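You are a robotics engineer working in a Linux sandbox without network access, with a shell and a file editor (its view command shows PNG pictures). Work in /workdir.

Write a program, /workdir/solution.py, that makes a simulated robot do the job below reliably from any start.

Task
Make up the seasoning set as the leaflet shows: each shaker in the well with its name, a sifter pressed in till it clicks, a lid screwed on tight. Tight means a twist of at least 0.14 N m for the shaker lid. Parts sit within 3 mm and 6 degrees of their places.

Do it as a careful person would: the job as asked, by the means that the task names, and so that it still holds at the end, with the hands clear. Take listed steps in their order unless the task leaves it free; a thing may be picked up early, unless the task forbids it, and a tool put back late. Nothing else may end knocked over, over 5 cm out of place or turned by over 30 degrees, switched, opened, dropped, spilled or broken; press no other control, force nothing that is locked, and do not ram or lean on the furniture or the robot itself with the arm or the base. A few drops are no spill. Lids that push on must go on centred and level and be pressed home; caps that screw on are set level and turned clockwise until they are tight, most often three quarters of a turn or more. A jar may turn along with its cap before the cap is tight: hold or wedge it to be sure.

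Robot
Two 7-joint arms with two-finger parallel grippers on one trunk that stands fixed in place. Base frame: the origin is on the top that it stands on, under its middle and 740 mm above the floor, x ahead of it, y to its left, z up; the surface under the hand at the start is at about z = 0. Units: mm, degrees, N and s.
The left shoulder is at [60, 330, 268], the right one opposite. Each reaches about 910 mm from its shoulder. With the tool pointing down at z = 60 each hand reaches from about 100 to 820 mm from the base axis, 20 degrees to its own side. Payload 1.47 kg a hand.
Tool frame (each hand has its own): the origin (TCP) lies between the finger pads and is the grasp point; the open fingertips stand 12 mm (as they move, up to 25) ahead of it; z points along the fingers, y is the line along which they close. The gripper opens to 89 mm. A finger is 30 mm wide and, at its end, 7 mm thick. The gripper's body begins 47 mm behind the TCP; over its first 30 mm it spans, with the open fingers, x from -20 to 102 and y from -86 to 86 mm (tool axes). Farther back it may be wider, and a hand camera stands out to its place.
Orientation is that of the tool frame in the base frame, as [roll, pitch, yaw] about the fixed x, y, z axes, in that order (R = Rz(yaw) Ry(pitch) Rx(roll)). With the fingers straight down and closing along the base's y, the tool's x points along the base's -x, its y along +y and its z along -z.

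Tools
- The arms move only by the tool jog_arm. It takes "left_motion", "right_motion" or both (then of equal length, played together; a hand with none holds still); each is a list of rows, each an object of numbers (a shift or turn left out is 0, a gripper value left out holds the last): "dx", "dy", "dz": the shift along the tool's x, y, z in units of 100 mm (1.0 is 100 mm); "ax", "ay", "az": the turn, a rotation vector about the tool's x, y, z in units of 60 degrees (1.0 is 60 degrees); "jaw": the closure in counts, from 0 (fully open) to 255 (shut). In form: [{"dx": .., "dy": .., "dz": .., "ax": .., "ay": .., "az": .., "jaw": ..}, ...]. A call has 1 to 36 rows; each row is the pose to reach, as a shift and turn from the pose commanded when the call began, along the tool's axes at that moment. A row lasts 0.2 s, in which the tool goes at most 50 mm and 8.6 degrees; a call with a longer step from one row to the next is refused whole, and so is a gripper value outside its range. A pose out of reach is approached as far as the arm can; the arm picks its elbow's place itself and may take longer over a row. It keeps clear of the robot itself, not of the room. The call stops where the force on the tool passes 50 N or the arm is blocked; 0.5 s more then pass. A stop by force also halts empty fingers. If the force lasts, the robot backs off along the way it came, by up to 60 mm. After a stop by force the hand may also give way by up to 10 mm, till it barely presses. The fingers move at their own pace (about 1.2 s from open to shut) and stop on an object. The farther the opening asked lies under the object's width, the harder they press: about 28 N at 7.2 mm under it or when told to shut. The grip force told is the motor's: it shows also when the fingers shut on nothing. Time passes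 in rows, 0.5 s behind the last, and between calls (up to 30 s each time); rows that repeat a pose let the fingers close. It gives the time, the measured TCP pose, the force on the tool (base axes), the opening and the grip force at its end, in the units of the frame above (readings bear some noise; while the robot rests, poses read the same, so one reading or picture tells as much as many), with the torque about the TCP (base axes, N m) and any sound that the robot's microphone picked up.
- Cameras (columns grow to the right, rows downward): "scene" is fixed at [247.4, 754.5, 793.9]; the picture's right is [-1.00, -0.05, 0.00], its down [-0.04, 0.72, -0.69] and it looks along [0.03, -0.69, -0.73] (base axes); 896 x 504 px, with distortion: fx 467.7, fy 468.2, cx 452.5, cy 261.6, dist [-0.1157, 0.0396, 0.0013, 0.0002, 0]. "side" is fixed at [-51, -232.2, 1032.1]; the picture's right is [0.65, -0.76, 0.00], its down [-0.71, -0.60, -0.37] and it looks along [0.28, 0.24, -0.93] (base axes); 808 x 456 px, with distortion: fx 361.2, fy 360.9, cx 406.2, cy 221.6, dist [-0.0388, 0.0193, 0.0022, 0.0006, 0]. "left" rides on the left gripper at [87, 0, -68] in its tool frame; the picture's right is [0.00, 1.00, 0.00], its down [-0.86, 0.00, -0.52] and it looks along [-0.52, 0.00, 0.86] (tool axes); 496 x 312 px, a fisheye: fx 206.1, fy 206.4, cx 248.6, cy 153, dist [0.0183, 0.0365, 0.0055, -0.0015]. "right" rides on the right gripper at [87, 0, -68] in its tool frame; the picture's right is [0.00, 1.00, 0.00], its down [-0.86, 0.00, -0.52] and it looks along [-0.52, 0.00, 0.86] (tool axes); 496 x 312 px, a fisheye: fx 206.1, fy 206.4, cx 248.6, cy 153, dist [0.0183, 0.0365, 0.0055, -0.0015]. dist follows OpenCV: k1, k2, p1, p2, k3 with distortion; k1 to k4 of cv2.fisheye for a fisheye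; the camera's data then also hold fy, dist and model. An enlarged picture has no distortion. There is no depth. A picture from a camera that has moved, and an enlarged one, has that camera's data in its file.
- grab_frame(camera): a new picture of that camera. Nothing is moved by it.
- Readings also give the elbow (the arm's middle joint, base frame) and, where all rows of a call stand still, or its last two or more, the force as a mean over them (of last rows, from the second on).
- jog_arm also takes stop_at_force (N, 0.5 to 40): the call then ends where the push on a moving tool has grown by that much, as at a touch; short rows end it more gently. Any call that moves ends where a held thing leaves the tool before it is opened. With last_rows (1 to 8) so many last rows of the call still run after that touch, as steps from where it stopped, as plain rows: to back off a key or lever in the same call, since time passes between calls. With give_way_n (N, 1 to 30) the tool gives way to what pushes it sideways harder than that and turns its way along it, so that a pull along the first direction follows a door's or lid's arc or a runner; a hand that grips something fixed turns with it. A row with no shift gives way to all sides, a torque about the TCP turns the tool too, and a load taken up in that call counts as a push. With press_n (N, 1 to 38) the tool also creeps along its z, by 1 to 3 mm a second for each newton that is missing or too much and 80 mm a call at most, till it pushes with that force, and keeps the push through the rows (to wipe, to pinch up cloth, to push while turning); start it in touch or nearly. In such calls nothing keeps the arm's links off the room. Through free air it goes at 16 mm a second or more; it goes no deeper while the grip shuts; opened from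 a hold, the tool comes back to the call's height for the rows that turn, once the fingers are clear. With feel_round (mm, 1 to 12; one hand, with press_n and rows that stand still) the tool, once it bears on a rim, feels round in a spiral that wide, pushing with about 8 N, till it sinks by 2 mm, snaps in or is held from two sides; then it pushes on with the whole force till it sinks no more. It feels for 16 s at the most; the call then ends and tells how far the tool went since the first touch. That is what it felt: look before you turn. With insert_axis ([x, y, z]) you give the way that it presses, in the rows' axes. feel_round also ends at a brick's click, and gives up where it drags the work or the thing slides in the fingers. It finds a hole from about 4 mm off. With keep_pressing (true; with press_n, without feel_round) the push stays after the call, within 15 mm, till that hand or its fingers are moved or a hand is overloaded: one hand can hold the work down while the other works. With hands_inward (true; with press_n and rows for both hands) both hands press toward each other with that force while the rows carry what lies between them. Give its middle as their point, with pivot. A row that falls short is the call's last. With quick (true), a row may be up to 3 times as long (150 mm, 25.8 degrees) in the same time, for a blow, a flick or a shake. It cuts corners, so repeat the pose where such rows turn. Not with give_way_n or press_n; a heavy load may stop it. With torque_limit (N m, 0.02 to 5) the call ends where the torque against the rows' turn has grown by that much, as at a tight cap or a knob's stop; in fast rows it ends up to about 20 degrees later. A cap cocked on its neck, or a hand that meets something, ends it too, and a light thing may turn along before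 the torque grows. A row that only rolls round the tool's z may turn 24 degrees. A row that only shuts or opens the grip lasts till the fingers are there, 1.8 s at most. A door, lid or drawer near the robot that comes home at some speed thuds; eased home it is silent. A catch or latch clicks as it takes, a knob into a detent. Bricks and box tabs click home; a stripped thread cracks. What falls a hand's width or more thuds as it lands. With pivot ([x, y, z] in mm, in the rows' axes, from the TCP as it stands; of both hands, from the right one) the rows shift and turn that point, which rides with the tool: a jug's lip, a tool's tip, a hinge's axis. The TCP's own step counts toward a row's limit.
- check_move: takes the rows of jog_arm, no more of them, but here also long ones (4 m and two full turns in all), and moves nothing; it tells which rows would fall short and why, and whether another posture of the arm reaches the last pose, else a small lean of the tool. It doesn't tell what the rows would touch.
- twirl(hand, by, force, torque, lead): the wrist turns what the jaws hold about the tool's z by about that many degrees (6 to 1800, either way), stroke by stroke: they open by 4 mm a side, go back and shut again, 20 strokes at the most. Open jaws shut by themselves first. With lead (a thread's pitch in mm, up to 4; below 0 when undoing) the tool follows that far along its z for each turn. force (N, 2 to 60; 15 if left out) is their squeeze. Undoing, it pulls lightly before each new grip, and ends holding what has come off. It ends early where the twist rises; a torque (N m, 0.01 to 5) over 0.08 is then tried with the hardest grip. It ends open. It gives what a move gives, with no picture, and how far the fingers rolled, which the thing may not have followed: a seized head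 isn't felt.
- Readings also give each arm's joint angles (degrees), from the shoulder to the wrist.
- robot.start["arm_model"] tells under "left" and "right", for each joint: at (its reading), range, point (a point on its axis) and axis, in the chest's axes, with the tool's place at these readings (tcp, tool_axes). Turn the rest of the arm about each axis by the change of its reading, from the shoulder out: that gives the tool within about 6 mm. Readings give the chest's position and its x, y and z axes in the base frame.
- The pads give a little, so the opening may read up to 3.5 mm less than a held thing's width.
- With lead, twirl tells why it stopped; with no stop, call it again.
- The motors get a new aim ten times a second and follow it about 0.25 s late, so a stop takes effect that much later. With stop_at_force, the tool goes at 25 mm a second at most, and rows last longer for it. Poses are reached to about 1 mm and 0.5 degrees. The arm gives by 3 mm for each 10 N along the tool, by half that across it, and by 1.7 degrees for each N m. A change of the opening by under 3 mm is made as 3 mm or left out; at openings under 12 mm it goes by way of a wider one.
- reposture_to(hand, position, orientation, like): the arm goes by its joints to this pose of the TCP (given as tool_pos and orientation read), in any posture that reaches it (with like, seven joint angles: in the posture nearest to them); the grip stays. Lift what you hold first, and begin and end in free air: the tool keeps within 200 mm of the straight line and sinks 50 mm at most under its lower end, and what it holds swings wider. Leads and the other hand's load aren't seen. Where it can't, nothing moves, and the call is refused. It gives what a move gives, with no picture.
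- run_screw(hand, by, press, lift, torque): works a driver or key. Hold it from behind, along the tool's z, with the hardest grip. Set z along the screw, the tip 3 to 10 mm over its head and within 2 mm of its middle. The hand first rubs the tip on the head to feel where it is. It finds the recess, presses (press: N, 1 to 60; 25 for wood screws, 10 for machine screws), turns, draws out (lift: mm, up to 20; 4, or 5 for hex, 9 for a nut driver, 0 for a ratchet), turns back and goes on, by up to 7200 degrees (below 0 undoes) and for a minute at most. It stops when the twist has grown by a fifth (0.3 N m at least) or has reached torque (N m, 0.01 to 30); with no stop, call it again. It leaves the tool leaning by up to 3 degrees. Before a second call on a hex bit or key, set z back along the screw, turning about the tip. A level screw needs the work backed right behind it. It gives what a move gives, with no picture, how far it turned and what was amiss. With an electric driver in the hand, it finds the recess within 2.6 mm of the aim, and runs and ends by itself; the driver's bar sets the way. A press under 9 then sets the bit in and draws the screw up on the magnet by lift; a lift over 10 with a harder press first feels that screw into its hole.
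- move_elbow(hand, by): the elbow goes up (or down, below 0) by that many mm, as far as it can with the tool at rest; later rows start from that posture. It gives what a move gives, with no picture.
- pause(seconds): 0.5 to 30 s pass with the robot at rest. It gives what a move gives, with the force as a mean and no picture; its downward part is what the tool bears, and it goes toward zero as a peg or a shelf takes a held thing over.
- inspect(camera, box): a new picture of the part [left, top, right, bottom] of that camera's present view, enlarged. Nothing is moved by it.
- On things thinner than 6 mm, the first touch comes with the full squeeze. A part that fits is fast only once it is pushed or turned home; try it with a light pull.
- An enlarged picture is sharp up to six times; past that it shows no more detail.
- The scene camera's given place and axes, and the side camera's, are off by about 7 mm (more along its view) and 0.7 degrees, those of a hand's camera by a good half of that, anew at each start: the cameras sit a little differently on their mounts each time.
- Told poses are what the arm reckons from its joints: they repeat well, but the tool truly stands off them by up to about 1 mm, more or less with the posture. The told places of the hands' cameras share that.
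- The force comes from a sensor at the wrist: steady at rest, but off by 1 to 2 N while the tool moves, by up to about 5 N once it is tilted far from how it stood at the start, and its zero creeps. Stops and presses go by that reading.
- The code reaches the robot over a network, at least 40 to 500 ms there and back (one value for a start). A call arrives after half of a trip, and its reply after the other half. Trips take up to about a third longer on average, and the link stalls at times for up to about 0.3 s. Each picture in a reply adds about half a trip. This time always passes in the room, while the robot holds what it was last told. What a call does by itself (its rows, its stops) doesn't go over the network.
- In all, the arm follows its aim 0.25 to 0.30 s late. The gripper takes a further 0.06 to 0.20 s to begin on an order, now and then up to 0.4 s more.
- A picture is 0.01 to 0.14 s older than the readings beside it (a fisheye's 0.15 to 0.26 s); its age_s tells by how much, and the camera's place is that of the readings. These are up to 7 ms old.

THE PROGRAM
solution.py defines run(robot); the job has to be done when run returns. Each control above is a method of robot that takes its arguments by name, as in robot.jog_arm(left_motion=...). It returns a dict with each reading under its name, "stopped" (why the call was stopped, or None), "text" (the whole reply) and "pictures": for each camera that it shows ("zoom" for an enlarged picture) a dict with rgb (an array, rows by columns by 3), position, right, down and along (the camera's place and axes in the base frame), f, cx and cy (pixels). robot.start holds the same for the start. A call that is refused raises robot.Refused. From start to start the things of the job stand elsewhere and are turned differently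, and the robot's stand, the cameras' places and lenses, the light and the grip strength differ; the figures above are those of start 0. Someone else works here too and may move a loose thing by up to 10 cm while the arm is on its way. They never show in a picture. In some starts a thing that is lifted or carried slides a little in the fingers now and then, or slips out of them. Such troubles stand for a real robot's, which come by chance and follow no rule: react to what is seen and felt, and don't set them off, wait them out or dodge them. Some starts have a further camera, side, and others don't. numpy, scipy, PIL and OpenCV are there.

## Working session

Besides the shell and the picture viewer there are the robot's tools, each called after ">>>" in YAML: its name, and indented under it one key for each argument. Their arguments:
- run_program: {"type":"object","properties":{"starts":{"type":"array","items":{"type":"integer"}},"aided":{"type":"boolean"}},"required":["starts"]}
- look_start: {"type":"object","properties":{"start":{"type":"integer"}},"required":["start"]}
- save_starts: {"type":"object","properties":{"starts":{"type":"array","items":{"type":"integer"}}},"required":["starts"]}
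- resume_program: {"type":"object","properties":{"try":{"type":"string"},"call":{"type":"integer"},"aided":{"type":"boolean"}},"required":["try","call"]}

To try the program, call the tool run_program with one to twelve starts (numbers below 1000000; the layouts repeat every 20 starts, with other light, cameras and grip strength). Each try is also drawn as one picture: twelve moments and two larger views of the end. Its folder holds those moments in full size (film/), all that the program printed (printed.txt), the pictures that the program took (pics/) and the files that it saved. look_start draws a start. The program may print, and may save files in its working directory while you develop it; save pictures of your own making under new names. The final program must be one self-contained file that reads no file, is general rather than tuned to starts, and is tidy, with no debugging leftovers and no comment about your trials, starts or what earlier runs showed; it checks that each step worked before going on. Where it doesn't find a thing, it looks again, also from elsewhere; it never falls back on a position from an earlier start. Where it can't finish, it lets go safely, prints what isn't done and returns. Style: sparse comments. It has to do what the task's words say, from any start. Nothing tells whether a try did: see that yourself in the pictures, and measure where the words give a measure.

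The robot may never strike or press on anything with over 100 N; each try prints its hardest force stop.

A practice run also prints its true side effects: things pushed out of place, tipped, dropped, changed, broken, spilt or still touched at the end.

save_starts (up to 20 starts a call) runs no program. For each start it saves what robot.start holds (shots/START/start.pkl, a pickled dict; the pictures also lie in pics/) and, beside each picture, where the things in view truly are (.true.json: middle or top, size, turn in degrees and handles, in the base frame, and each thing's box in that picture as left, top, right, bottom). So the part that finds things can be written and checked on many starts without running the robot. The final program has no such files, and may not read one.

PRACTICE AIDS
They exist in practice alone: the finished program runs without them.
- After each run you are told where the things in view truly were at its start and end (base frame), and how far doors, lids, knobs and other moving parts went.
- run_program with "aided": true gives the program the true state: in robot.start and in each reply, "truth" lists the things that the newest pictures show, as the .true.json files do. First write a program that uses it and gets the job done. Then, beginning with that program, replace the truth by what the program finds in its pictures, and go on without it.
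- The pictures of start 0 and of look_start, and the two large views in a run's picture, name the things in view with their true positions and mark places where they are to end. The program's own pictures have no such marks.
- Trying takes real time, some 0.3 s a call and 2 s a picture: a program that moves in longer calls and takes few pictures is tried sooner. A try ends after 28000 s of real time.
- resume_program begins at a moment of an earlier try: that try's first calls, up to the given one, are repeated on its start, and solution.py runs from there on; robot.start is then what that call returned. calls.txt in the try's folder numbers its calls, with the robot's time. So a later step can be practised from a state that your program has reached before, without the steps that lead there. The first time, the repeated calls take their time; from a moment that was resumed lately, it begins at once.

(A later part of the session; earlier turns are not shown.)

>>> run_program:
  starts: [440,441,442,443,445,447,448,452]
  aided: true

```text
start 440: the program ran to its end; ended at 2895 s after 1491 calls; force stops 0; side effects: none; picture: runs/042_start440/film.png
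truly, at the start (base frame, mm): seasoning block middle [307.0, 78.0, 15.0], turned -95.0 degrees; garlic shaker middle [321.0, 443.0, 46.0], turned -81.0 degrees; paprika shaker middle [258.0, 425.0, 46.0], turned 78.0 degrees; basil shaker middle [447.0, 426.0, 21.0], turned 38.0 degrees; pepper shaker middle [262.0, 288.0, 46.0], turned 1.0 degrees; sifter middle [253.0, -143.0, 16.0], turned 90.0 degrees; sifter middle [126.0, -240.0, 6.0], turned 17.0 degrees; sifter middle [353.0, -119.0, 16.0], turned 60.0 degrees; sifter middle [313.0, -207.0, 16.0], turned 110.0 degrees; shaker lid middle [220.0, -321.0, 16.0], turned -10.0 degrees; shaker lid middle [298.0, -274.0, 20.0], turned 167.0 degrees; shaker lid middle [428.0, -275.0, 20.0], turned 159.0 degrees; shaker lid middle [424.0, -142.0, 20.0], turned -61.0 degrees; seasoning set leaflet middle [562.0, 199.0, 133.0], turned -90.0 degrees; lid board middle [325.0, -215.0, 5.0], turned -90.0 degrees; shaker board middle [310.0, 374.0, 5.0], turned -87.0 degrees
truly, at the end (base frame, mm): seasoning block middle [307.0, 78.0, 15.0], turned -95.0 degrees; garlic shaker middle [329.0, 189.0, 46.0], turned -96.0 degrees; paprika shaker middle [323.0, 114.0, 46.0], turned 174.0 degrees; basil shaker middle [316.0, 40.0, 46.0], turned 84.0 degrees; pepper shaker middle [310.0, -35.0, 46.0], turned -5.0 degrees; sifter middle [333.0, 151.0, 36.0], turned 128.0 degrees; sifter middle [316.0, 40.0, 81.0], turned 174.0 degrees; sifter middle [329.0, 189.0, 81.0], turned 83.0 degrees; sifter middle [323.0, 114.0, 81.0], turned -171.0 degrees; shaker lid middle [316.0, 40.0, 80.0], turned -159.0 degrees; shaker lid middle [323.0, 114.0, 80.0], turned 39.0 degrees; shaker lid middle [329.0, 189.0, 80.0], turned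 144.0 degrees; shaker lid middle [302.0, -3.0, 50.0], turned -3.0 degrees; lid board middle [325.0, -215.0, 5.0], turned -90.0 degrees; shaker board middle [310.0, 374.0, 5.0], turned -87.0 degrees; basil plant middle [625.0, -511.0, 125.0], turned -90.0 degrees
the basil hangs by its neck
the basil has slipped out of the fingers
the sifter has slipped out of the fingers
there is no pose for it
the sifter did not go in
the lid has slipped out of the fingers
not done: the pepper sifter
not done: the pepper lid

start 441: the program ran to its end; ended at 2945 s after 1399 calls; force stops 0; side effects: none; picture: runs/042_start441/film.png
truly, at the start (base frame, mm): seasoning block middle [261.0, 155.0, 15.0], turned -97.0 degrees; garlic shaker middle [341.0, 502.0, 46.0], turned -113.0 degrees; paprika shaker middle [276.0, 481.0, 46.0], turned 95.0 degrees; basil shaker middle [397.0, 396.0, 21.0], turned -76.0 degrees; pepper shaker middle [277.0, 359.0, 46.0], turned 16.0 degrees; sifter middle [203.0, -93.0, 16.0], turned 90.0 degrees; sifter middle [42.0, -217.0, 6.0], turned -22.0 degrees; sifter middle [299.0, -104.0, 16.0], turned 85.0 degrees; sifter middle [275.0, -165.0, 16.0], turned 90.0 degrees; shaker lid middle [207.0, -261.0, 20.0], turned -29.0 degrees; shaker lid middle [304.0, -264.0, 20.0], turned -179.0 degrees; shaker lid middle [377.0, -55.0, 16.0], turned 34.0 degrees; shaker lid middle [372.0, -192.0, 20.0], turned 44.0 degrees; seasoning set leaflet middle [527.0, 160.0, 133.0], turned -90.0 degrees; lid board middle [275.0, -165.0, 5.0], turned -90.0 degrees; shaker board middle [256.0, 433.0, 5.0], turned -87.0 degrees
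truly, at the end (base frame, mm): seasoning block middle [261.0, 155.0, 15.0], turned -97.0 degrees; garlic shaker middle [287.0, 265.0, 46.0], turned -6.0 degrees; paprika shaker middle [278.0, 191.0, 46.0], turned -97.0 degrees; basil shaker middle [268.0, 116.0, 46.0], turned -6.0 degrees; pepper shaker middle [259.0, 41.0, 46.0], turned 173.0 degrees; sifter middle [278.0, 191.0, 81.0], turned 173.0 degrees; sifter middle [286.0, 76.0, 36.0], turned 175.0 degrees; sifter middle [287.0, 265.0, 81.0], turned -36.0 degrees; sifter middle [268.0, 116.0, 81.0], turned -66.0 degrees; shaker lid middle [171.0, -26.0, 10.0], turned -165.0 degrees; shaker lid middle [278.0, 191.0, 80.0], turned -160.0 degrees; shaker lid middle [287.0, 265.0, 80.0], turned -14.0 degrees; shaker lid middle [268.0, 116.0, 80.0], turned -178.0 degrees; basil plant middle [575.0, -461.0, 125.0], turned -90.0 degrees; shaker board middle [256.0, 433.0, 5.0], turned -87.0 degrees; lid board middle [275.0, -165.0, 5.0], turned -90.0 degrees
the garlic has slipped out of the fingers
the pepper did not go in
the sifter has slipped out of the fingers
there is no pose for it
the lid has slipped out of the fingers
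not done: the pepper sifter
not done: the pepper lid

start 442: the program ran to its end; ended at 2542 s after 1268 calls; force stops 0; side effects: none; picture: runs/042_start442/film.png
truly, at the start (base frame, mm): seasoning block middle [309.0, 91.0, 15.0], turned -92.0 degrees; garlic shaker middle [374.0, 415.0, 46.0], turned -160.0 degrees; paprika shaker middle [312.0, 413.0, 46.0], turned 12.0 degrees; basil shaker middle [394.0, 328.0, 46.0], turned 31.0 degrees; pepper shaker middle [296.0, 346.0, 46.0], turned -156.0 degrees; sifter middle [180.0, -50.0, 6.0], turned -84.0 degrees; sifter middle [253.0, -215.0, 16.0], turned 90.0 degrees; sifter middle [389.0, -200.0, 16.0], turned -33.0 degrees; sifter middle [317.0, -252.0, 16.0], turned 105.0 degrees; shaker lid middle [238.0, -273.0, 20.0], turned 154.0 degrees; shaker lid middle [321.0, -318.0, 20.0], turned -105.0 degrees; shaker lid middle [398.0, -108.0, 20.0], turned -128.0 degrees; shaker lid middle [406.0, -299.0, 20.0], turned 167.0 degrees; lid board middle [325.0, -215.0, 5.0], turned -90.0 degrees; seasoning set leaflet middle [581.0, 173.0, 133.0], turned -79.0 degrees; basil plant middle [625.0, -511.0, 125.0], turned -90.0 degrees
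truly, at the end (base frame, mm): seasoning block middle [310.0, 91.0, 15.0], turned -92.0 degrees; garlic shaker middle [326.0, 203.0, 46.0], turned 178.0 degrees; paprika shaker middle [323.0, 128.0, 46.0], turned 87.0 degrees; basil shaker middle [320.0, 53.0, 46.0], turned -91.0 degrees; pepper shaker middle [317.0, -22.0, 46.0], turned -3.0 degrees; sifter middle [326.0, 203.0, 81.0], turned 133.0 degrees; sifter middle [320.0, 53.0, 81.0], turned -151.0 degrees; sifter middle [317.0, -22.0, 81.0], turned 58.0 degrees; sifter middle [323.0, 128.0, 81.0], turned 177.0 degrees; shaker lid middle [323.0, 128.0, 80.0], turned 143.0 degrees; shaker lid middle [320.0, 53.0, 80.0], turned -55.0 degrees; shaker lid middle [317.0, -22.0, 80.0], turned 49.0 degrees; shaker lid middle [326.0, 203.0, 80.0], turned 43.0 degrees; lid board middle [325.0, -215.0, 5.0], turned -90.0 degrees; shaker board middle [303.0, 376.0, 5.0], turned -82.0 degrees; basil plant middle [625.0, -511.0, 125.0], turned -90.0 degrees
the sifter did not go in
the sifter has slipped out of the fingers
there is no pose for it
the sifter has been moved
the lid has slipped out of the fingers
the fingers did not get round the lid
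the lid is not where it was thought to be

start 443: the program ran to its end; ended at 1966 s after 1066 calls; force stops 0; side effects: none; picture: runs/042_start443/film.png
truly, at the start (base frame, mm): seasoning block middle [300.0, 103.0, 15.0], turned -84.0 degrees; garlic shaker middle [366.0, 472.0, 46.0], turned -106.0 degrees; paprika shaker middle [274.0, 426.0, 46.0], turned -98.0 degrees; basil shaker middle [347.0, 311.0, 46.0], turned 79.0 degrees; pepper shaker middle [255.0, 356.0, 46.0], turned 1.0 degrees; sifter middle [255.0, -143.0, 16.0], turned 90.0 degrees; sifter middle [254.0, -215.0, 16.0], turned 90.0 degrees; sifter middle [345.0, -126.0, 16.0], turned 1.0 degrees; sifter middle [366.0, -231.0, 16.0], turned -3.0 degrees; shaker lid middle [193.0, -274.0, 10.0], turned -157.0 degrees; shaker lid middle [326.0, -287.0, 20.0], turned 90.0 degrees; shaker lid middle [401.0, -169.0, 20.0], turned -166.0 degrees; shaker lid middle [408.0, -309.0, 20.0], turned 178.0 degrees; seasoning set leaflet middle [568.0, 84.0, 133.0], turned -87.0 degrees; lid board middle [326.0, -215.0, 5.0], turned -90.0 degrees; basil plant middle [625.0, -511.0, 125.0], turned -90.0 degrees
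truly, at the end (base frame, mm): seasoning block middle [300.0, 103.0, 15.0], turned -84.0 degrees; garlic shaker middle [300.0, 215.0, 46.0], turned -84.0 degrees; paprika shaker middle [308.0, 141.0, 46.0], turned 5.0 degrees; basil shaker middle [316.0, 66.0, 46.0], turned 6.0 degrees; pepper shaker middle [323.0, -8.0, 46.0], turned 6.0 degrees; sifter middle [308.0, 141.0, 81.0], turned -160.0 degrees; sifter middle [323.0, -8.0, 81.0], turned -68.0 degrees; sifter middle [300.0, 215.0, 81.0], turned -158.0 degrees; sifter middle [316.0, 66.0, 81.0], turned 81.0 degrees; shaker lid middle [316.0, 66.0, 80.0], turned 22.0 degrees; shaker lid middle [308.0, 141.0, 80.0], turned 13.0 degrees; shaker lid middle [323.0, -8.0, 80.0], turned -158.0 degrees; shaker lid middle [300.0, 215.0, 80.0], turned -88.0 degrees; lid board middle [326.0, -215.0, 5.0], turned -90.0 degrees; shaker board middle [320.0, 380.0, 5.0], turned -90.0 degrees; basil plant middle [625.0, -511.0, 125.0], turned -90.0 degrees
 left arm finds no way to [309. 170. 133.]
the left arm finds no way to [309. 115. 138.]
the left arm finds no way to [304. 192. 132.]
the left arm finds no way to [324.  32. 138.]
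the left arm finds no way to [312. 111. 135.]
the left arm finds no way to [320.  38. 134.]
the left arm finds no way to [314. 109. 133.]
the left arm finds no way to [307. 118. 139.]
the left arm finds no way to [320. 106. 134.]
the left arm finds no way to [330.  37. 133.]
the left arm finds no way to [317. 118. 137.]
the left arm finds no way to [302. 105. 138.]
the left arm finds no way to [323.  47. 134.]
the left arm finds no way to [316. 109. 136.]
the left arm finds no way to [321.  27. 136.]
the left arm finds no way to [321.  27. 141.]
the left arm finds no way to [296. 177. 132.]
the left arm finds no way to [305. 116. 139.]
the left arm finds no way to [314.  33. 136.]
the left arm finds no way to [310. 100. 141.]
the left arm finds no way to [318.  34. 141.]
the left arm finds no way to [318.  26. 132.]
the left arm finds no way to [308. 116. 136.]
the left arm finds no way to [320. 168. 141.]
the left arm finds no way to [303. 164. 135.]
the left arm finds no way to [314. 175. 137.]
the left arm finds no way to [323.  29. 136.]
the left arm finds no way to [319.  99. 135.]
the left arm finds no way to [320.  36. 138.]
the left arm finds no way to [306. 193. 138.]
the left arm finds no way to [309. 108. 132.]
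the left arm finds no way to [309.  93. 135.]
the left arm finds no way to [313. 112. 137.]
the left arm finds no way to [320.  22. 132.]
the left arm finds no way to [298. 193. 137.]
the left arm finds no way to [313.  29. 132.]
the left arm finds no way to [316. 178. 140.]
the left arm finds no way to [318.  29. 138.]
the left arm finds no way to [299. 172. 132.]
the left arm finds no way to [317.  45. 135.]
the left arm finds no way to [300. 180. 136.]
the left arm finds no way to [321.  33. 132.]
the left arm finds no way to [317. 102. 133.]
the left arm finds no way to [321. 116. 142.]
the left arm finds no way to [306. 118. 140.]
the left arm finds no way to [324.  18. 141.]
the left arm finds no way to [317.  40. 136.]
the left arm finds no way to [292. 192. 140.]
the left arm finds no way to [312. 117. 137.]
the left arm finds no way to [321.  31. 140.]
the left arm finds no way to [312.  18. 140.]
the left arm finds no way to [316.  98. 132.]
the left arm finds no way to [307. 104. 141.]
the lid has been moved
the lid is not where it was thought to be

start 445: the program ran to its end; ended at 2307 s after 1212 calls; force stops 0; side effects: se lid2 on the floor; picture: runs/042_start445/film.png
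truly, at the start (base frame, mm): seasoning block middle [323.0, 192.0, 15.0], turned -92.0 degrees; garlic shaker middle [367.0, 576.0, 46.0], turned 110.0 degrees; paprika shaker middle [284.0, 526.0, 46.0], turned 76.0 degrees; basil shaker middle [363.0, 438.0, 46.0], turned -89.0 degrees; pepper shaker middle [294.0, 459.0, 46.0], turned 118.0 degrees; sifter middle [218.0, 73.0, 6.0], turned -38.0 degrees; sifter middle [114.0, -216.0, 6.0], turned -176.0 degrees; sifter middle [427.0, -169.0, 16.0], turned -169.0 degrees; sifter middle [325.0, -33.0, 16.0], turned -71.0 degrees; shaker lid middle [257.0, -156.0, 20.0], turned -89.0 degrees; shaker lid middle [319.0, -218.0, 20.0], turned 161.0 degrees; shaker lid middle [430.0, 0.0, 16.0], turned 170.0 degrees; shaker lid middle [397.0, -115.0, 20.0], turned 90.0 degrees; seasoning set leaflet middle [567.0, 260.0, 133.0], turned -86.0 degrees; lid board middle [325.0, -115.0, 5.0], turned -90.0 degrees; shaker board middle [319.0, 486.0, 5.0], turned -92.0 degrees
truly, at the end (base frame, mm): seasoning block middle [323.0, 192.0, 15.0], turned -92.0 degrees; garlic shaker middle [339.0, 305.0, 46.0], turned 88.0 degrees; paprika shaker middle [337.0, 229.0, 46.0], turned -1.0 degrees; basil shaker middle [334.0, 154.0, 46.0], turned -93.0 degrees; pepper shaker middle [331.0, 79.0, 46.0], turned 178.0 degrees; sifter middle [339.0, 305.0, 81.0], turned -1.0 degrees; sifter middle [334.0, 154.0, 81.0], turned 146.0 degrees; sifter middle [337.0, 229.0, 81.0], turned 29.0 degrees; sifter middle [326.0, 268.0, 36.0], turned 135.0 degrees; shaker lid middle [337.0, 229.0, 80.0], turned 103.0 degrees; shaker lid middle [334.0, 154.0, 80.0], turned 49.0 degrees; shaker lid middle [494.0, 1580.0, -730.0], turned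 162.0 degrees; shaker lid middle [339.0, 305.0, 80.0], turned 76.0 degrees; shaker board middle [319.0, 486.0, 5.0], turned -92.0 degrees; basil plant middle [625.0, -411.0, 125.0], turned -90.0 degrees; lid board middle [325.0, -115.0, 5.0], turned -90.0 degrees
the sifter did not go in
the sifter has slipped out of the fingers
there is no pose for it
the lid has slipped out of the fingers
not done: the pepper sifter
not done: the pepper lid

start 447: the program ran to its end; ended at 2891 s after 1609 calls; force stops 0; side effects: none; picture: runs/042_start447/film.png
truly, at the start (base frame, mm): seasoning block middle [270.0, 127.0, 15.0], turned -86.0 degrees; garlic shaker middle [314.0, 575.0, 21.0], turned -166.0 degrees; paprika shaker middle [254.0, 449.0, 46.0], turned 38.0 degrees; basil shaker middle [361.0, 363.0, 46.0], turned -81.0 degrees; pepper shaker middle [269.0, 334.0, 46.0], turned -176.0 degrees; sifter middle [203.0, -93.0, 16.0], turned 90.0 degrees; sifter middle [53.0, -179.0, 6.0], turned 7.0 degrees; sifter middle [275.0, -104.0, 16.0], turned 46.0 degrees; sifter middle [314.0, -179.0, 16.0], turned -80.0 degrees; shaker lid middle [172.0, -271.0, 17.0], turned -163.0 degrees; shaker lid middle [244.0, -282.0, 18.0], turned 40.0 degrees; shaker lid middle [374.0, -132.0, 20.0], turned 108.0 degrees; shaker lid middle [337.0, -282.0, 17.0], turned -95.0 degrees; lid board middle [275.0, -165.0, 5.0], turned -90.0 degrees; seasoning set leaflet middle [522.0, 256.0, 133.0], turned -92.0 degrees
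truly, at the end (base frame, mm): seasoning block middle [270.0, 127.0, 15.0], turned -86.0 degrees; garlic shaker middle [274.0, 240.0, 46.0], turned -177.0 degrees; paprika shaker middle [279.0, 165.0, 46.0], turned -177.0 degrees; basil shaker middle [285.0, 91.0, 46.0], turned 94.0 degrees; pepper shaker middle [291.0, 15.0, 46.0], turned 94.0 degrees; sifter middle [274.0, 240.0, 81.0], turned -102.0 degrees; sifter middle [285.0, 91.0, 81.0], turned 18.0 degrees; sifter middle [256.0, 199.0, 40.0], turned -19.0 degrees; sifter middle [279.0, 165.0, 81.0], turned 63.0 degrees; shaker lid middle [189.0, 47.0, 21.0], turned -85.0 degrees; shaker lid middle [279.0, 165.0, 80.0], turned -77.0 degrees; shaker lid middle [274.0, 240.0, 80.0], turned -2.0 degrees; shaker lid middle [285.0, 91.0, 80.0], turned -154.0 degrees; basil plant middle [575.0, -461.0, 125.0], turned -90.0 degrees; shaker board middle [274.0, 424.0, 5.0], turned -86.0 degrees; lid board middle [275.0, -165.0, 5.0], turned -90.0 degrees
the sifter has slipped out of the fingers
the sifter is not where it was thought to be
there is no pose for it
the lid has slipped out of the fingers
the lid has been moved
the lid is not where it was thought to be
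the fingers did not get round the lid
the lid did not go in
the lid does not sit well in the fingers
not done: the pepper sifter
not done: the pepper lid

start 448: the program ran to its end; ended at 2823 s after 1580 calls; force stops 0; side effects: none; picture: runs/042_start448/film.png
truly, at the start (base frame, mm): seasoning block middle [219.0, 202.0, 15.0], turned -87.0 degrees; garlic shaker middle [322.0, 554.0, 46.0], turned -58.0 degrees; paprika shaker middle [241.0, 522.0, 46.0], turned -4.0 degrees; basil shaker middle [259.0, 437.0, 46.0], turned -95.0 degrees; pepper shaker middle [172.0, 573.0, 46.0], turned 106.0 degrees; sifter middle [153.0, -43.0, 16.0], turned 90.0 degrees; sifter middle [153.0, -115.0, 16.0], turned 90.0 degrees; sifter middle [191.0, -169.0, 16.0], turned 13.0 degrees; sifter middle [225.0, -115.0, 16.0], turned 90.0 degrees; shaker lid middle [85.0, -215.0, 10.0], turned -155.0 degrees; shaker lid middle [344.0, -205.0, 16.0], turned 24.0 degrees; shaker lid middle [284.0, 3.0, 17.0], turned -174.0 degrees; shaker lid middle [184.0, -236.0, 16.0], turned -64.0 degrees; seasoning set leaflet middle [480.0, 274.0, 133.0], turned -84.0 degrees; lid board middle [225.0, -115.0, 5.0], turned -90.0 degrees
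truly, at the end (base frame, mm): seasoning block middle [220.0, 202.0, 15.0], turned -87.0 degrees; garlic shaker middle [227.0, 315.0, 46.0], turned 93.0 degrees; paprika shaker middle [230.0, 240.0, 46.0], turned -87.0 degrees; basil shaker middle [233.0, 165.0, 46.0], turned 92.0 degrees; pepper shaker middle [237.0, 90.0, 46.0], turned -87.0 degrees; sifter middle [237.0, 90.0, 81.0], turned -148.0 degrees; sifter middle [230.0, 240.0, 81.0], turned 122.0 degrees; sifter middle [233.0, 165.0, 81.0], turned -72.0 degrees; sifter middle [227.0, 315.0, 81.0], turned -57.0 degrees; shaker lid middle [237.0, 90.0, 80.0], turned 169.0 degrees; shaker lid middle [233.0, 165.0, 80.0], turned 121.0 degrees; shaker lid middle [227.0, 315.0, 80.0], turned 5.0 degrees; shaker lid middle [230.0, 240.0, 80.0], turned 124.0 degrees; basil plant middle [525.0, -411.0, 125.0], turned -90.0 degrees; shaker board middle [220.0, 489.0, 5.0], turned -98.0 degrees; seasoning set leaflet middle [480.0, 274.0, 133.0], turned -84.0 degrees
the paprika has been moved
the shaker is not where it was thought to be
the sifter has slipped out of the fingers
the sifter has been moved
the fingers did not get round the sifter
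the lid has slipped out of the fingers
the lid is not where it was thought to be
the left arm finds no way to [ -66. -358.  157.]
the fingers did not get round the lid
the left arm finds no way to [ 292. -125.   88.]

start 452: the program ran to its end; ended at 3682 s after 1796 calls; force stops 0; side effects: none; picture: runs/042_start452/film.png
truly, at the start (base frame, mm): seasoning block middle [319.0, 53.0, 15.0], turned -88.0 degrees; garlic shaker middle [383.0, 406.0, 46.0], turned 80.0 degrees; paprika shaker middle [472.0, 244.0, 29.0], turned 89.0 degrees; basil shaker middle [364.0, 330.0, 46.0], turned 82.0 degrees; pepper shaker middle [279.0, 252.0, 46.0], turned 123.0 degrees; sifter middle [253.0, -193.0, 16.0], turned 90.0 degrees; sifter middle [253.0, -265.0, 16.0], turned 90.0 degrees; sifter middle [346.0, -149.0, 12.0], turned -168.0 degrees; sifter middle [326.0, -362.0, 16.0], turned 1.0 degrees; shaker lid middle [188.0, -308.0, 10.0], turned -109.0 degrees; shaker lid middle [414.0, -334.0, 20.0], turned 45.0 degrees; shaker lid middle [419.0, -237.0, 20.0], turned 53.0 degrees; shaker lid middle [334.0, -295.0, 20.0], turned -152.0 degrees; seasoning set leaflet middle [582.0, 44.0, 133.0], turned -95.0 degrees; basil plant middle [625.0, -561.0, 125.0], turned -90.0 degrees; lid board middle [325.0, -265.0, 5.0], turned -90.0 degrees
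truly, at the end (base frame, mm): seasoning block middle [319.0, 53.0, 15.0], turned -88.0 degrees; garlic shaker middle [326.0, 166.0, 46.0], turned 2.0 degrees; paprika shaker middle [329.0, 91.0, 46.0], turned 92.0 degrees; basil shaker middle [333.0, 16.0, 46.0], turned -178.0 degrees; pepper shaker middle [336.0, -59.0, 46.0], turned -178.0 degrees; sifter middle [326.0, 166.0, 81.0], turned 32.0 degrees; sifter middle [333.0, 16.0, 81.0], turned -106.0 degrees; sifter middle [332.0, -22.0, 36.0], turned 135.0 degrees; sifter middle [329.0, 91.0, 81.0], turned -117.0 degrees; shaker lid middle [51.0, 247.0, 20.0], turned -56.0 degrees; shaker lid middle [329.0, 91.0, 80.0], turned 6.0 degrees; shaker lid middle [326.0, 166.0, 80.0], turned 38.0 degrees; shaker lid middle [101.0, -28.0, 21.0], turned 179.0 degrees; lid board middle [325.0, -265.0, 5.0], turned -90.0 degrees; shaker board middle [320.0, 330.0, 5.0], turned -90.0 degrees; basil plant middle [625.0, -561.0, 125.0], turned -90.0 degrees
the sifter has slipped out of the fingers
the lid is not where it was thought to be
the sifter is not where it was thought to be
the fingers did not get round the sifter
there is no pose for it
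the lid has slipped out of the fingers
what might have been a lid is a sifter
the fingers did not get round the lid
not done: the basil lid
not done: the pepper sifter
not done: the pepper lid
```

```bash
cd /workdir/runs; for r in 042_start*; do echo "== $r"; grep -A7 "^DROP" $r/dbg.txt | grep -E "^DROP|examine|no pose|take|FISHED" | cut -c1-190; grep -c FISHED $r/dbg.txt; done
```

```text
== 042_start440
DROP #454 sifter [-72.5  17.6  98. ] -> (array([-75.2,  19. ,  45. ]), 135)
#475 t710 cpu1.4 examine: left sifter [333.9 153.1  45.9] tilt 133.4 yaw 61.9 s0.90 m0.81 | truth sifter d=[-0.1  1.1  0.9] tilt 135 yaw 138.0
there is no pose for it
#487 t741 cpu1.4 examine: right sifter [ 311.8 -209.    16. ] tilt 0.0 yaw 49.8 s0.00 m0.91 | truth sifter d=[-1.2 -2.   0. ] tilt 0 yaw 110.0
DROP #1292 lid [86.2  9.7 98.9] -> (array([81.6,  6.3, 51. ]), 90)
#1300 t2512 cpu1.0 examine: right lid [ 296.7 -275.8   20.4] tilt 0.0 yaw 2.7 s0.00 m0.90 | truth shaker lid d=[-1.3 -1.8  0.4] tilt 0 yaw 167.0
#1308 t2524 cpu0.0 take: right p [ 296.7 -275.1   38.5] head 122 slant 0 w 40.3 seen m0.88 load [-0.5 -0.  18.1] lean [0. 0.]
DROP #1376 lid [ 78.7  19.1 103.8] -> (array([82. ,  1.4, 50. ]), 90)
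#1403 t2713 cpu1.6 examine: right lid [429.2  65.1   9.7] tilt 180.0 yaw -177.6 s0.00 m0.77 | truth shaker lid d=[-0.8 -1.9 -0.3] tilt 180 yaw -57.0
#1413 t2734 cpu0.0 take: right p [429.3  67.7  32. ] head 108 slant 30 w 40.3 seen m0.51 load [ 9.3  0.  20.9] lean [ -0. 150.]
0
== 042_start441
DROP #448 sifter [-79.1  21.7 101.2] -> (array([-79.1, 135.9,   6. ]), 0)
#472 t816 cpu1.7 examine: left sifter [406.8 215.8   6.4] tilt 0.0 yaw 8.0 s0.00 m0.90 | truth sifter d=[ 0.8 -0.2  0.4] tilt 0 yaw -172.0
#480 t831 cpu0.0 take: left p [406.5 215.2  30.4] head -172 slant 0 w 33.6 seen m0.91 load [-0.2  0.  23.9] lean [0. 0.]
DROP #604 sifter [63.8 21.5 96.6] -> (array([75.6, 34.2, 36. ]), 0)
#636 t1128 cpu1.6 examine: left sifter [286.8  74.8  36.5] tilt 0.0 yaw 176.5 s0.00 m0.89 | truth sifter d=[ 0.8 -0.2  0.5] tilt 0 yaw 177.0
there is no pose for it
#651 t1164 cpu1.7 examine: left sifter [286.7  74.5  36.7] tilt 0.0 yaw 56.6 s0.00 m0.80 | truth sifter d=[ 0.7 -0.5  0.7] tilt 0 yaw 177.0
DROP #1215 lid [ 54.8  18.3 108.1] -> (array([ 93.3, 159.3,  10. ]), 180)
#1223 t2543 cpu1.1 examine: right lid [ 302.7 -263.9   20.2] tilt 0.0 yaw -4.5 s0.00 m0.85 | truth shaker lid d=[-1.3  0.1  0.2] tilt 0 yaw -179.0
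#1231 t2559 cpu0.0 take: right p [ 302.7 -263.8   39.3] head -35 slant 0 w 41.5 seen m0.87 load [ 0.2  0.  19.1] lean [0. 0.]
DROP #1285 lid [ 73.4   3.3 108.4] -> (array([190. , -67.5,  10. ]), 0)
#1307 t2737 cpu1.3 examine: left lid [408.6  41.1  10.1] tilt 180.0 yaw 179.1 s0.00 m0.76 | truth shaker lid d=[ 0.6 -0.9  0.1] tilt 180 yaw 134.0
#1321 t2766 cpu0.0 take: left p [399.9  32.5  28.7] head 44 slant 60 w 42.0 seen m0.73 load [-10.8   0.   19.3] lean [  -0. -120.]
0
== 042_start442
DROP #342 sifter [ 3.   6.2 96.1] -> (array([-0.1,  7.6, 36. ]), 180)
#366 t613 cpu1.8 examine: right sifter [316.4  90.4  36.4] tilt 180.0 yaw -78.3 s0.00 m0.80 | truth sifter d=[ 1.4 -1.6  0.4] tilt 180 yaw -138.0
there is no pose for it
DROP #596 sifter [73.1  8.8 96.1] -> (array([75.8,  9.5, 36. ]), 0)
#620 t1147 cpu1.7 examine: left sifter [312.2  17.5  36.3] tilt 0.0 yaw -15.6 s0.00 m0.88 | truth sifter d=[-1.8  1.5  0.3] tilt 0 yaw -136.0
DROP #753 lid [ 2.7  9.5 99.4] -> (array([-62.3, -67.8,  10. ]), 180)
#780 t1458 cpu2.2 examine: left lid [240.4 158.5  10. ] tilt 180.0 yaw 157.6 s0.00 m0.63 | truth shaker lid d=[-1.6  1.5 -0. ] tilt 180 yaw 10.0
#793 t1495 cpu0.0 take: left p [236.6 159.2  31.3] head 172 slant 10 w 40.8 seen m0.77 load [-8.3 -0.  20.4] lean [  -0. -170.]
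DROP #1011 lid [-15.2  20.  102.4] -> (array([  2.1, 157.8,  10. ]), 180)
#1039 t2046 cpu1.6 examine: left lid [463.7  84.1  10.6] tilt 180.0 yaw -179.4 s0.00 m0.73 | truth shaker lid d=[-1.3  0.1  0.6] tilt 180 yaw -59.0
#1051 t2074 cpu0.0 take: left p [459.3  75.5  30.5] head 61 slant 50 w 42.0 seen m0.66 load [-10.   -0.   19.8] lean [  -0. -130.]
DROP #1189 lid [ 73.2   3.2 102.1] -> (array([183.3, -79.4,  21. ]), 90)
#1209 t2400 cpu1.2 examine: right lid [221.5 -88.8  21.9] tilt 90.0 yaw 93.7 s0.97 m0.77 | truth shaker lid d=[ 0.5 -0.8  0.9] tilt 90 yaw 94.0
#1217 t2415 cpu0.0 take: right p [229.4 -86.   37. ] head 3 slant 12 w 41.2 seen m0.80 load [-5.1  0.  16.5] lean [ 0. 80.]
#1238 t2453 cpu1.2 examine: right lid [ 325.  -165.4   20.5] tilt 0.0 yaw -151.8 s0.00 m0.89 | truth shaker lid d=[ 1.  -0.4  0.5] tilt 0 yaw -160.0
0
== 042_start443
DROP #376 sifter [60.6 19.5 98.2] -> (array([108.5,  71. ,   6. ]), 0)
#397 t640 cpu1.4 examine: left sifter [381.4   1.7   6.1] tilt 0.0 yaw 16.6 s0.00 m0.91 | truth sifter d=[-0.6 -0.3  0.1] tilt 0 yaw 16.0
#406 t657 cpu0.0 take: left p [381.2   0.6  29.5] head 2 slant 0 w 32.5 seen m0.90 load [ 0.2 -0.  23.2] lean [0. 0.]
DROP #508 sifter [77.6 10.  98.7] -> (array([76.3,  1.9, 40. ]), 24)
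#529 t851 cpu1.7 examine: right sifter [309.8  28.3  40.8] tilt 24.0 yaw 91.3 s1.33 m0.93 | truth sifter d=[-0.2  1.3  0.8] tilt 24 yaw 29.0
DROP #628 lid [-16.6  23.  101.7] -> (array([174.2,  54.2,  10. ]), 180)
#658 t1087 cpu1.2 examine: left lid [371.9 -65.6   9.8] tilt 180.0 yaw 178.2 s0.00 m0.73 | truth shaker lid d=[-0.1 -0.6 -0.2] tilt 180 yaw -30.0
#673 t1116 cpu0.0 take: right p [373.5 -65.9  32.3] head -47 slant 30 w 40.9 seen m0.68 load [ 9.7 -0.  20.3] lean [ -0. 150.]
DROP #791 lid [ 364.4 -145.4   40.6] -> (array([ 355.9, -143.5,   10. ]), 0)
#823 t1464 cpu1.7 examine: right lid [ 194.2 -264.7   10.4] tilt 0.0 yaw -8.4 s0.00 m0.86 | truth shaker lid d=[0.2 1.3 0.4] tilt 0 yaw -158.0
#841 t1495 cpu0.0 take: left p [ 194.3 -266.3   29.2] head 6 slant 0 w 40.9 seen m0.86 load [-0.1  0.  18.9] lean [0. 0.]
DROP #918 lid [-69.8   8.3 104.7] -> (array([-65.6, -28.7,  51. ]), 90)
#946 t1706 cpu1.1 examine: left lid [279.3  64.   50.8] tilt 90.6 yaw -91.6 s0.71 m0.41 | truth shaker lid d=[-36.7  -2.  -29.2] tilt 0 yaw 22.0
0
== 042_start445
DROP #325 sifter [-69.7   0.3  98.3] -> (array([-73.9,   0.8,  40. ]), 24)
#347 t510 cpu1.9 examine: left sifter [327.7 265.6  40.9] tilt 24.2 yaw -97.1 s1.34 m0.91 | truth sifter d=[ 0.7 -0.4  0.9] tilt 24 yaw 146.0
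there is no pose for it
DROP #1062 lid [-66.3   7.7  99.7] -> (array([350.4, -53.5,  20. ]), 0)
   #1063 fetch/examine/look_round/look/go/travel/swing reposture_to [365.  165.  168.5] w 52.8  ['heard: thud, thud']
#1071 t2008 cpu1.4 examine: left lid [ 257.  -156.3   20.7] tilt 0.0 yaw 0.8 s0.00 m0.84 | truth shaker lid d=[ 0.  -0.3  0.7] tilt 0 yaw -89.0
#1080 t2025 cpu0.0 take: left p [ 257.3 -156.6   39.2] head -14 slant 0 w 40.3 seen m0.64 load [-0.1 -0.  18.2] lean [0. 0.]
DROP #1123 lid [ 71.5  18.4 106.6] -> (array([239.3, 134.5,  20. ]), 90)
#1155 t2179 cpu1.7 examine: left lid [448.3 -53.   20.7] tilt 89.7 yaw -104.4 s1.01 m0.70 | truth shaker lid d=[-0.7 -1.   0.7] tilt 90 yaw -104.0
#1165 t2196 cpu0.0 take: left p [437.  -50.2  37.6] head -14 slant 50 w 40.9 seen m0.67 load [-5.3  0.  20. ] lean [  0. -40.]
#1182 t2221 cpu1.1 examine: left lid [395.5 -45.3  20.7] tilt 0.0 yaw 160.8 s0.00 m0.90 | truth shaker lid d=[ 0.5 -0.3  0.7] tilt 0 yaw -45.0
0
== 042_start447
DROP #341 sifter [-54.7   7.1 101. ] -> (array([-70.9,   2.1,  43. ]), 55)
#371 t529 cpu1.6 examine: left sifter [265.3 196.   43.9] tilt 53.9 yaw -145.1 s1.10 m0.89 | truth sifter d=[-0.7 -1.   0.9] tilt 55 yaw -4.0
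DROP #1078 lid [-67.1  11.7 106.3] -> (array([-83.4,  10. ,  68. ]), 90)
#1089 t1985 cpu2.0 examine: right lid [ 243.8 -280.3   18.4] tilt 25.0 yaw -91.5 s1.12 m0.84 | truth shaker lid d=[-0.2  1.7  0.4] tilt 25 yaw 40.0
#1099 t2003 cpu0.0 take: right p [ 247.6 -284.5   38.4] head -133 slant 18 w 42.1 seen m0.77 load [-1.1 -0.  20.3] lean [ 0. 20.]
#1114 t2030 cpu1.3 examine: right lid [ 333.3 -207.6   19.8] tilt 0.0 yaw 5.9 s0.00 m0.81 | truth shaker lid d=[-0.7  1.4 -0.2] tilt 0 yaw -60.0
#1122 t2042 cpu0.0 take: right p [ 333.5 -207.8   38.5] head 6 slant 0 w 41.6 seen m0.86 load [-0.1  0.  18.6] lean [0. 0.]
DROP #1189 lid [ 73.3   3.2 101.9] -> (array([74.5,  2.4, 78. ]), 0)
#1218 t2228 cpu1.7 examine: left lid [242.4 168.5  53.5] tilt 90.5 yaw -99.9 s0.80 m0.54 | truth shaker lid d=[-36.6   3.5 -26.5] tilt 0 yaw -77.0
0
== 042_start448
DROP #437 sifter [-11.4  12.8  93.9] -> (array([ 0.9, 14.5, 36. ]), 180)
#461 t706 cpu2.1 examine: left sifter [234.8 203.8  36.1] tilt 180.0 yaw -102.5 s0.00 m0.80 | truth sifter d=[0.8 0.8 0.1] tilt 180 yaw 137.0
DROP #725 sifter [ 80.   13.9 101.9] -> (array([78. , 14.4, 39. ]), 22)
#746 t1195 cpu1.9 examine: left sifter [238.1 127.1  40.2] tilt 21.2 yaw 111.4 s1.29 m0.89 | truth sifter d=[0.1 1.1 1.2] tilt 22 yaw 111.0
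#755 t1216 cpu0.0 take: left p [238.2 129.   64.5] head -85 slant 1 w 32.5 seen m0.64 load [ 1.4  0.  24.3] lean [  0. -20.]
DROP #918 lid [61.1 14.6 99.7] -> (array([69.1, 16.9, 50. ]), 90)
DROP #1293 lid [-6.8  7.9 99.6] -> (array([ 28.4, -33. ,  40. ]), 180)
#1324 t2284 cpu1.6 examine: left lid [188.1 174.   39.7] tilt 180.0 yaw -179.8 s0.00 m0.78 | truth shaker lid d=[ 0.1  1.  -0.3] tilt 180 yaw -59.0
#1336 t2314 cpu0.0 take: left p [176.7 169.5  58.4] head 15 slant 60 w 40.2 seen m0.67 load [-10.8  -0.   19.7] lean [  -0. -120.]
DROP #1449 lid [ -0.3  20.5 107.4] -> (array([184.6,  97.8,  10. ]), 180)
#1490 t2637 cpu1.3 examine: left lid [327.   24.8   9.9] tilt 180.0 yaw -176.8 s0.00 m0.77 | truth shaker lid d=[ 0.   0.8 -0.1] tilt 180 yaw 76.0
1
== 042_start452
DROP #377 sifter [74.8 19.3 95. ] -> (array([68.9, 13.5, 45. ]), 75)
DROP #677 sifter [62.2  9.4 94.7] -> (array([76.5,  4.1, 36. ]), 180)
#696 t1201 cpu2.0 examine: right sifter [327.7 -23.8  36.8] tilt 180.0 yaw 14.7 s0.00 m0.81 | truth sifter d=[ 1.7 -1.8  0.8] tilt 180 yaw 135.0
there is no pose for it
DROP #1201 lid [78.1  9.8 99.4] -> (array([  72.8, -222.9,   21. ]), 90)
#1209 t2591 cpu1.0 examine: right lid [ 415.5 -336.1   20.9] tilt 0.0 yaw 10.9 s0.00 m0.84 | truth shaker lid d=[ 1.5 -2.1  0.9] tilt 0 yaw 45.0
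#1218 t2607 cpu0.0 take: right p [ 415.1 -336.2   39.7] head 41 slant 0 w 41.6 seen m0.85 load [ 0.1  0.  19. ] lean [0. 0.]
DROP #1290 lid [ 11.6   5.7 105.3] -> (array([  72.9, -220.9,   21. ]), 90)
1
```

```bash
cd /workdir/runs; grep -A48 "^DROP #918" 042_start448/dbg.txt | cut -c1-170; echo; grep -A50 "^DROP #377" 042_start452/dbg.txt | cut -c1-170
```

```text
DROP #918 lid [61.1 14.6 99.7] -> (array([69.1, 16.9, 50. ]), 90)
the lid has slipped out of the fingers
#940 t1538 cpu10.9 seek: lid swept False
  lid [268.3 245.8  55.1] tilt 104.7 yaw -27.9 s0.52 m0.37 | truth shaker lid d=[ 28.3 110.8   5.1] tilt 90 yaw -177.0
  lid [265.9  59.7  63.7] tilt 117.7 yaw 39.6 s0.49 m0.38 | truth shaker lid d=[-17.1  48.7  42.7] tilt 90 yaw -165.0
  lid [193.4  92.3  46.1] tilt 159.3 yaw 5.6 s0.48 m0.33 | truth shaker lid d=[-46.6 -42.7  -3.9] tilt 90 yaw -177.0
the lid is not where it was thought to be
the lid is not where it was thought to be
the lid is not where it was thought to be
#1009 t1632 cpu30.1 seek: lid swept True
  lid [  22.2 -408.4   25.5] tilt 125.2 yaw -161.9 s0.64 m0.61 | truth shaker lid d=[ -62.8 -193.4   15.5] tilt 0 yaw -155.0
  lid [184.9 243.2  47.8] tilt 71.3 yaw -157.7 s0.59 m0.55 | truth shaker lid d=[-55.1 108.2  -2.2] tilt 90 yaw -177.0
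  lid [ 50.9 653.7  23. ] tilt 56.6 yaw -139.4 s0.55 m0.53 | truth shaker lid d=[-189.1  518.7  -27. ] tilt 90 yaw -177.0
  lid [ 480.4 -385.8   23.5] tilt 37.8 yaw -45.5 s0.52 m0.40 | truth shaker lid d=[ 296.4 -149.8    7.5] tilt 20 yaw -64.0
  seat [225.5 316.1  85. ] tilt 0.0 yaw -87.0 s0.00 m0.00 | truth shaker lid d=[-14.5 181.1  35. ] tilt 90 yaw -177.0
  seat [229.5 241.2  85. ] tilt 0.0 yaw -87.0 s0.00 m0.00 | truth shaker lid d=[-10.5 106.2  35. ] tilt 90 yaw -177.0
  seat [233.5 166.3  85. ] tilt 0.0 yaw -87.0 s0.00 m0.00 | truth shaker lid d=[-6.5 31.3 35. ] tilt 90 yaw -177.0
  seat [237.5  91.4  85. ] tilt 0.0 yaw -87.0 s0.00 m0.00 | truth shaker lid d=[ -2.5 -43.6  35. ] tilt 90 yaw -177.0
  gap [227.5 278.7  51. ] tilt 90.0 yaw -87.0 s0.00 m0.00 | truth shaker lid d=[-12.5 143.7   1. ] tilt 90 yaw -177.0
  gap [231.5 203.8  51. ] tilt 90.0 yaw -87.0 s0.00 m0.00 | truth shaker lid d=[-8.5 68.8  1. ] tilt 90 yaw -177.0
  gap [235.5 128.9  51. ] tilt 90.0 yaw -87.0 s0.00 m0.00 | truth shaker lid d=[-4.5 -6.1  1. ] tilt 90 yaw -177.0
the left arm finds no way to [ -66. -358.  157.]
the lid is not where it was thought to be
the lid is not where it was thought to be
the lid is not where it was thought to be
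the lid is not where it was thought to be
the lid is not where it was thought to be
the lid is not where it was thought to be
the lid is not where it was thought to be
the fingers did not get round the lid
the fingers did not get round the lid
#1115 t1834 cpu0.0 take: right p [236.3 124.9  62.9] head 93 slant 0 w 40.9 seen m0.00 load [ 0.1 -0.  11.9] lean [  0. -90.]
#1116 t1835 cpu0.4 fish: FISHED w 40.9 | truth shaker lid d=[ 0.4 -8.9  0.6] tilt 90 yaw -177.0
#1125 t1850 cpu1.1 put_down: lid [410.1 -30.   21. ] tilt 90.0 yaw 120.0 s0.00 m0.00 slant 0
#1131 t1865 cpu1.3 examine: right lid [283.1   9.6  21.7] tilt 89.9 yaw 14.8 s0.78 m0.76 | truth shaker lid d=[ 0.1 -1.4  0.7] tilt 90 yaw -165.0
#1143 t1888 cpu0.0 take: right p [285.7  16.   40.6] head -72 slant 32 w 41.6 seen m0.74 load [-5.3 -0.  19.3] lean [  0. -60.]
#1151 t1903 cpu0.7 put_down: lid [290.3 -59.6  20.1] tilt 0.0 yaw -150.0 s0.00 m0.00 slant 38
#1158 t1918 cpu1.4 examine: right lid [291.5 -58.   20.5] tilt 0.0 yaw -148.1 s0.00 m0.91 | truth shaker lid d=[ 0.5 -1.   0.5] tilt 0 yaw -41.0
#1166 t1932 cpu0.0 take: right p [292.4 -57.5  39.8] head -88 slant 0 w 40.9 seen m0.94 load [ 0.2  0.  19.3] lean [0. 0.]
#1172 t1942 cpu0.6 gauge_load: load [-2.8 -0.6 19.9] lean [0.  0.2] | truth shaker lid d=[ 0.6 -1.9  0.5] tilt 0 yaw -176.0
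#1173 t1942 cpu0.1 gauge_seat: garlic [226.8 313.4  80. ] head 138
   felt down to [226.8 313.6  85.6] short of goal [0.  0.3 8.6] F [-0.5, -1.4, 1.3]  | truth shaker lid d=[ 0.8 -1.4 -0.4] tilt 0 yaw -175.0
   #1180 insert/screw_lid twirl [225.6 315.1 100.3] w 60.9 the twist at the wrist rose to the torque asked for ['fingers rolled: 544.0', 'strokes: 5']
#1180 t1995 cpu0.0 done: garlic lid
#1191 t2015 cpu1.8 examine: right lid [ 184.5 -237.3   18. ] tilt 20.8 yaw 12.5 s1.18 m0.87 | truth shaker lid d=[ 0.5 -1.3  2. ] tilt 20 yaw -64.0
#1200 t2033 cpu0.0 take: right p [ 191.6 -237.1   36.6] head 47 slant 22 w 41.3 seen m0.91 load [ 0.9  0.  19.9] lean [  0. -30.]
#1208 t2048 cpu1.4 put_down: lid [ 275.5 -119.2   20. ] tilt 0.0 yaw 30.0 s0.00 m0.00 slant 27
#1215 t2061 cpu1.3 examine: right lid [ 275.2 -121.7   20.6] tilt 0.0 yaw 29.0 s0.00 m0.89 | truth shaker lid d=[ 0.2 -1.7  0.6] tilt 0 yaw -47.0
#1224 t2079 cpu0.0 take: right p [ 274.6 -121.9   39.9] head 149 slant 0 w 40.2 seen m0.86 load [-0.4  0.  19.3] lean [0. 0.]

DROP #377 sifter [74.8 19.3 95. ] -> (array([68.9, 13.5, 45. ]), 75)
the sifter has slipped out of the fingers
#393 t664 cpu8.9 seek: sifter swept False
  lid [358.4 -19.2  50. ] tilt 150.1 yaw -133.6 s0.45 m0.30 | truth shaker lid d=[-60.6 217.8  30. ] tilt 0 yaw 53.0
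the lid is not where it was thought to be
#457 t757 cpu32.2 seek: sifter swept True
  sifter [579.3 588.9  19.8] tilt 128.0 yaw -1.6 s0.46 m0.45 | truth sifter d=[252.3 422.9 -61.2] tilt 0 yaw 33.0
  seat [329.   92.3  82.5] tilt 0.0 yaw -87.6 s0.00 m0.00 | truth sifter d=[  2.  -73.7   1.5] tilt 0 yaw 33.0
  seat [332.2  17.3  82.5] tilt 0.0 yaw -87.6 s0.00 m0.00 | truth sifter d=[-2.8 31.3 37.5] tilt 75 yaw 11.0
  seat [335.4 -57.6  82.5] tilt 0.0 yaw -87.6 s0.00 m0.00 | truth sifter d=[  0.4 -43.6  37.5] tilt 75 yaw 11.0
  gap [327.4 129.7  47. ] tilt 90.0 yaw -87.6 s0.00 m0.00 | truth sifter d=[  0.4 -36.3 -34. ] tilt 0 yaw 33.0
  gap [330.6  54.8  47. ] tilt 90.0 yaw -87.6 s0.00 m0.00 | truth sifter d=[-4.4 68.8  2. ] tilt 75 yaw 11.0
  gap [333.8 -20.1  47. ] tilt 90.0 yaw -87.6 s0.00 m0.00 | truth sifter d=[-1.2 -6.1  2. ] tilt 75 yaw 11.0
the sifter is not where it was thought to be
the sifter is not where it was thought to be
the sifter is not where it was thought to be
the sifter is not where it was thought to be
the fingers did not get round the sifter
the fingers did not get round the sifter
#523 t901 cpu0.0 take: left p [334.2 -21.7  59.6] head 93 slant 0 w 32.8 seen m0.00 load [ 0.7 -0.  12.6] lean [  0. -90.]
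#524 t903 cpu0.2 fish: FISHED w 32.8 | truth sifter d=[ 0.5 -6.3  1.6] tilt 75 yaw 13.0
#533 t921 cpu1.2 put_down: sifter [170.1 -14.4   5.9] tilt 0.0 yaw 120.0 s0.00 m0.00 slant 35
#540 t932 cpu1.3 examine: left sifter [177.  -23.    6.6] tilt 0.0 yaw -9.6 s0.00 m0.88 | truth sifter d=[0.  1.  0.6] tilt 0 yaw -130.0
#548 t948 cpu0.0 take: left p [177.  -23.   30.4] head -10 slant 0 w 33.5 seen m0.90 load [-0.2 -0.  23.6] lean [0. 0.]
#553 t954 cpu0.3 gauge_load: load [-0.  -0.9 23.9] lean [-0.1  0.3] | truth sifter d=[0.1 1.3 1.4] tilt 0 yaw -117.0
#554 t954 cpu0.1 gauge_seat: paprika [329.4  92.3  80.5] head 2
   felt down to [329.6  92.4  82.6] short of goal [ 0.3 -0.1  5.1] F [1.4, 0.0, 0.4]  | truth sifter d=[-0.4  1.4  0.6] tilt 0 yaw -117.0
   #566 insert/press_sifter jog_arm [330.5  91.6 109.8] w 0.0  ['heard: snap']
#566 t976 cpu0.0 done: paprika sifter
#579 t998 cpu1.7 examine: left sifter [ 252.5 -264.2   16.5] tilt 0.0 yaw 29.9 s0.00 m0.88 | truth sifter d=[-0.5  0.8  0.5] tilt 0 yaw 90.0
#588 t1016 cpu0.0 take: left p [ 252.2 -263.5   40.8] head 30 slant 0 w 33.5 seen m0.90 load [ 0.4  0.  24.1] lean [0. 0.]
#596 t1030 cpu0.2 gauge_load: load [-0.1  0.8 24.5] lean [ 0. -0.] | truth sifter d=[0.2 1.2 1.1] tilt 0 yaw -106.0
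#597 t1030 cpu0.1 gauge_seat: basil [332.6  16.5  80.5] head -177
   felt down to [332.4  16.1  83.1] short of goal [-0.2 -0.4  5.6] F [1.3, 0.0, 0.1]  | truth sifter d=[-0.6  1.1  1.1] tilt 0 yaw -106.0
   #614 insert/press_sifter jog_arm [333.1  15.9 109.9] w 0.0  ['heard: snap']
#614 t1058 cpu0.0 done: basil sifter
#630 t1083 cpu1.5 examine: right sifter [ 347.9 -150.7   13.8] tilt 43.6 yaw 71.8 s1.40 m0.91 | truth sifter d=[ 1.9 -1.7  1.8] tilt 44 yaw -168.0
#644 t1109 cpu0.0 take: right p [ 347.3 -135.4   35. ] head -89 slant 14 w 32.5 seen m0.90 load [ 9.5 -0.  24.3] lean [  0. -30.]
#652 t1126 cpu0.3 put_down: sifter [ 334.7 -194.    15.5] tilt 0.0 yaw -165.0 s0.00 m0.00 slant 30
#659 t1136 cpu1.4 examine: right sifter [ 334.3 -196.3   16.6] tilt 0.0 yaw -106.7 s0.00 m0.93 | truth sifter d=[ 1.3 -1.3  0.6] tilt 0 yaw -47.0
#668 t1152 cpu0.0 take: right p [ 334.3 -195.5   41.5] head 13 slant 0 w 33.5 seen m0.91 load [-0.1  0.  24.7] lean [0. 0.]
DROP #677 sifter [62.2  9.4 94.7] -> (array([76.5,  4.1, 36. ]), 180)
the sifter has slipped out of the fingers
#690 t1186 cpu8.5 seek: sifter swept False
  sifter [327.9 -23.7  36.1] tilt 177.7 yaw 74.8 s1.15 m0.00 | truth sifter d=[ 1.9 -1.7  0.1] tilt 180 yaw 135.0
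  lid [304.7 -68.9  50.5] tilt 102.2 yaw -179.1 s0.52 m0.38 | truth shaker lid d=[-114.3  168.1   30.5] tilt 0 yaw 53.0
  lid [298.7  83.8  48.2] tilt 95.8 yaw 154.1 s0.49 m0.29 | truth shaker lid d=[-120.3  320.8   28.2] tilt 0 yaw 53.0
#696 t1201 cpu2.0 examine: right sifter [327.7 -23.8  36.8] tilt 180.0 yaw 14.7 s0.00 m0.81 | truth sifter d=[ 1.7 -1.8  0.8] tilt 180 yaw 135.0
there is no pose for it
#709 t1235 cpu1.9 examine: right sifter [327.5 -23.9  36.5] tilt 180.0 yaw -165.4 s0.00 m0.84 | truth sifter d=[ 1.5 -1.9  0.5] tilt 180 yaw 135.0
there is no pose for it
```

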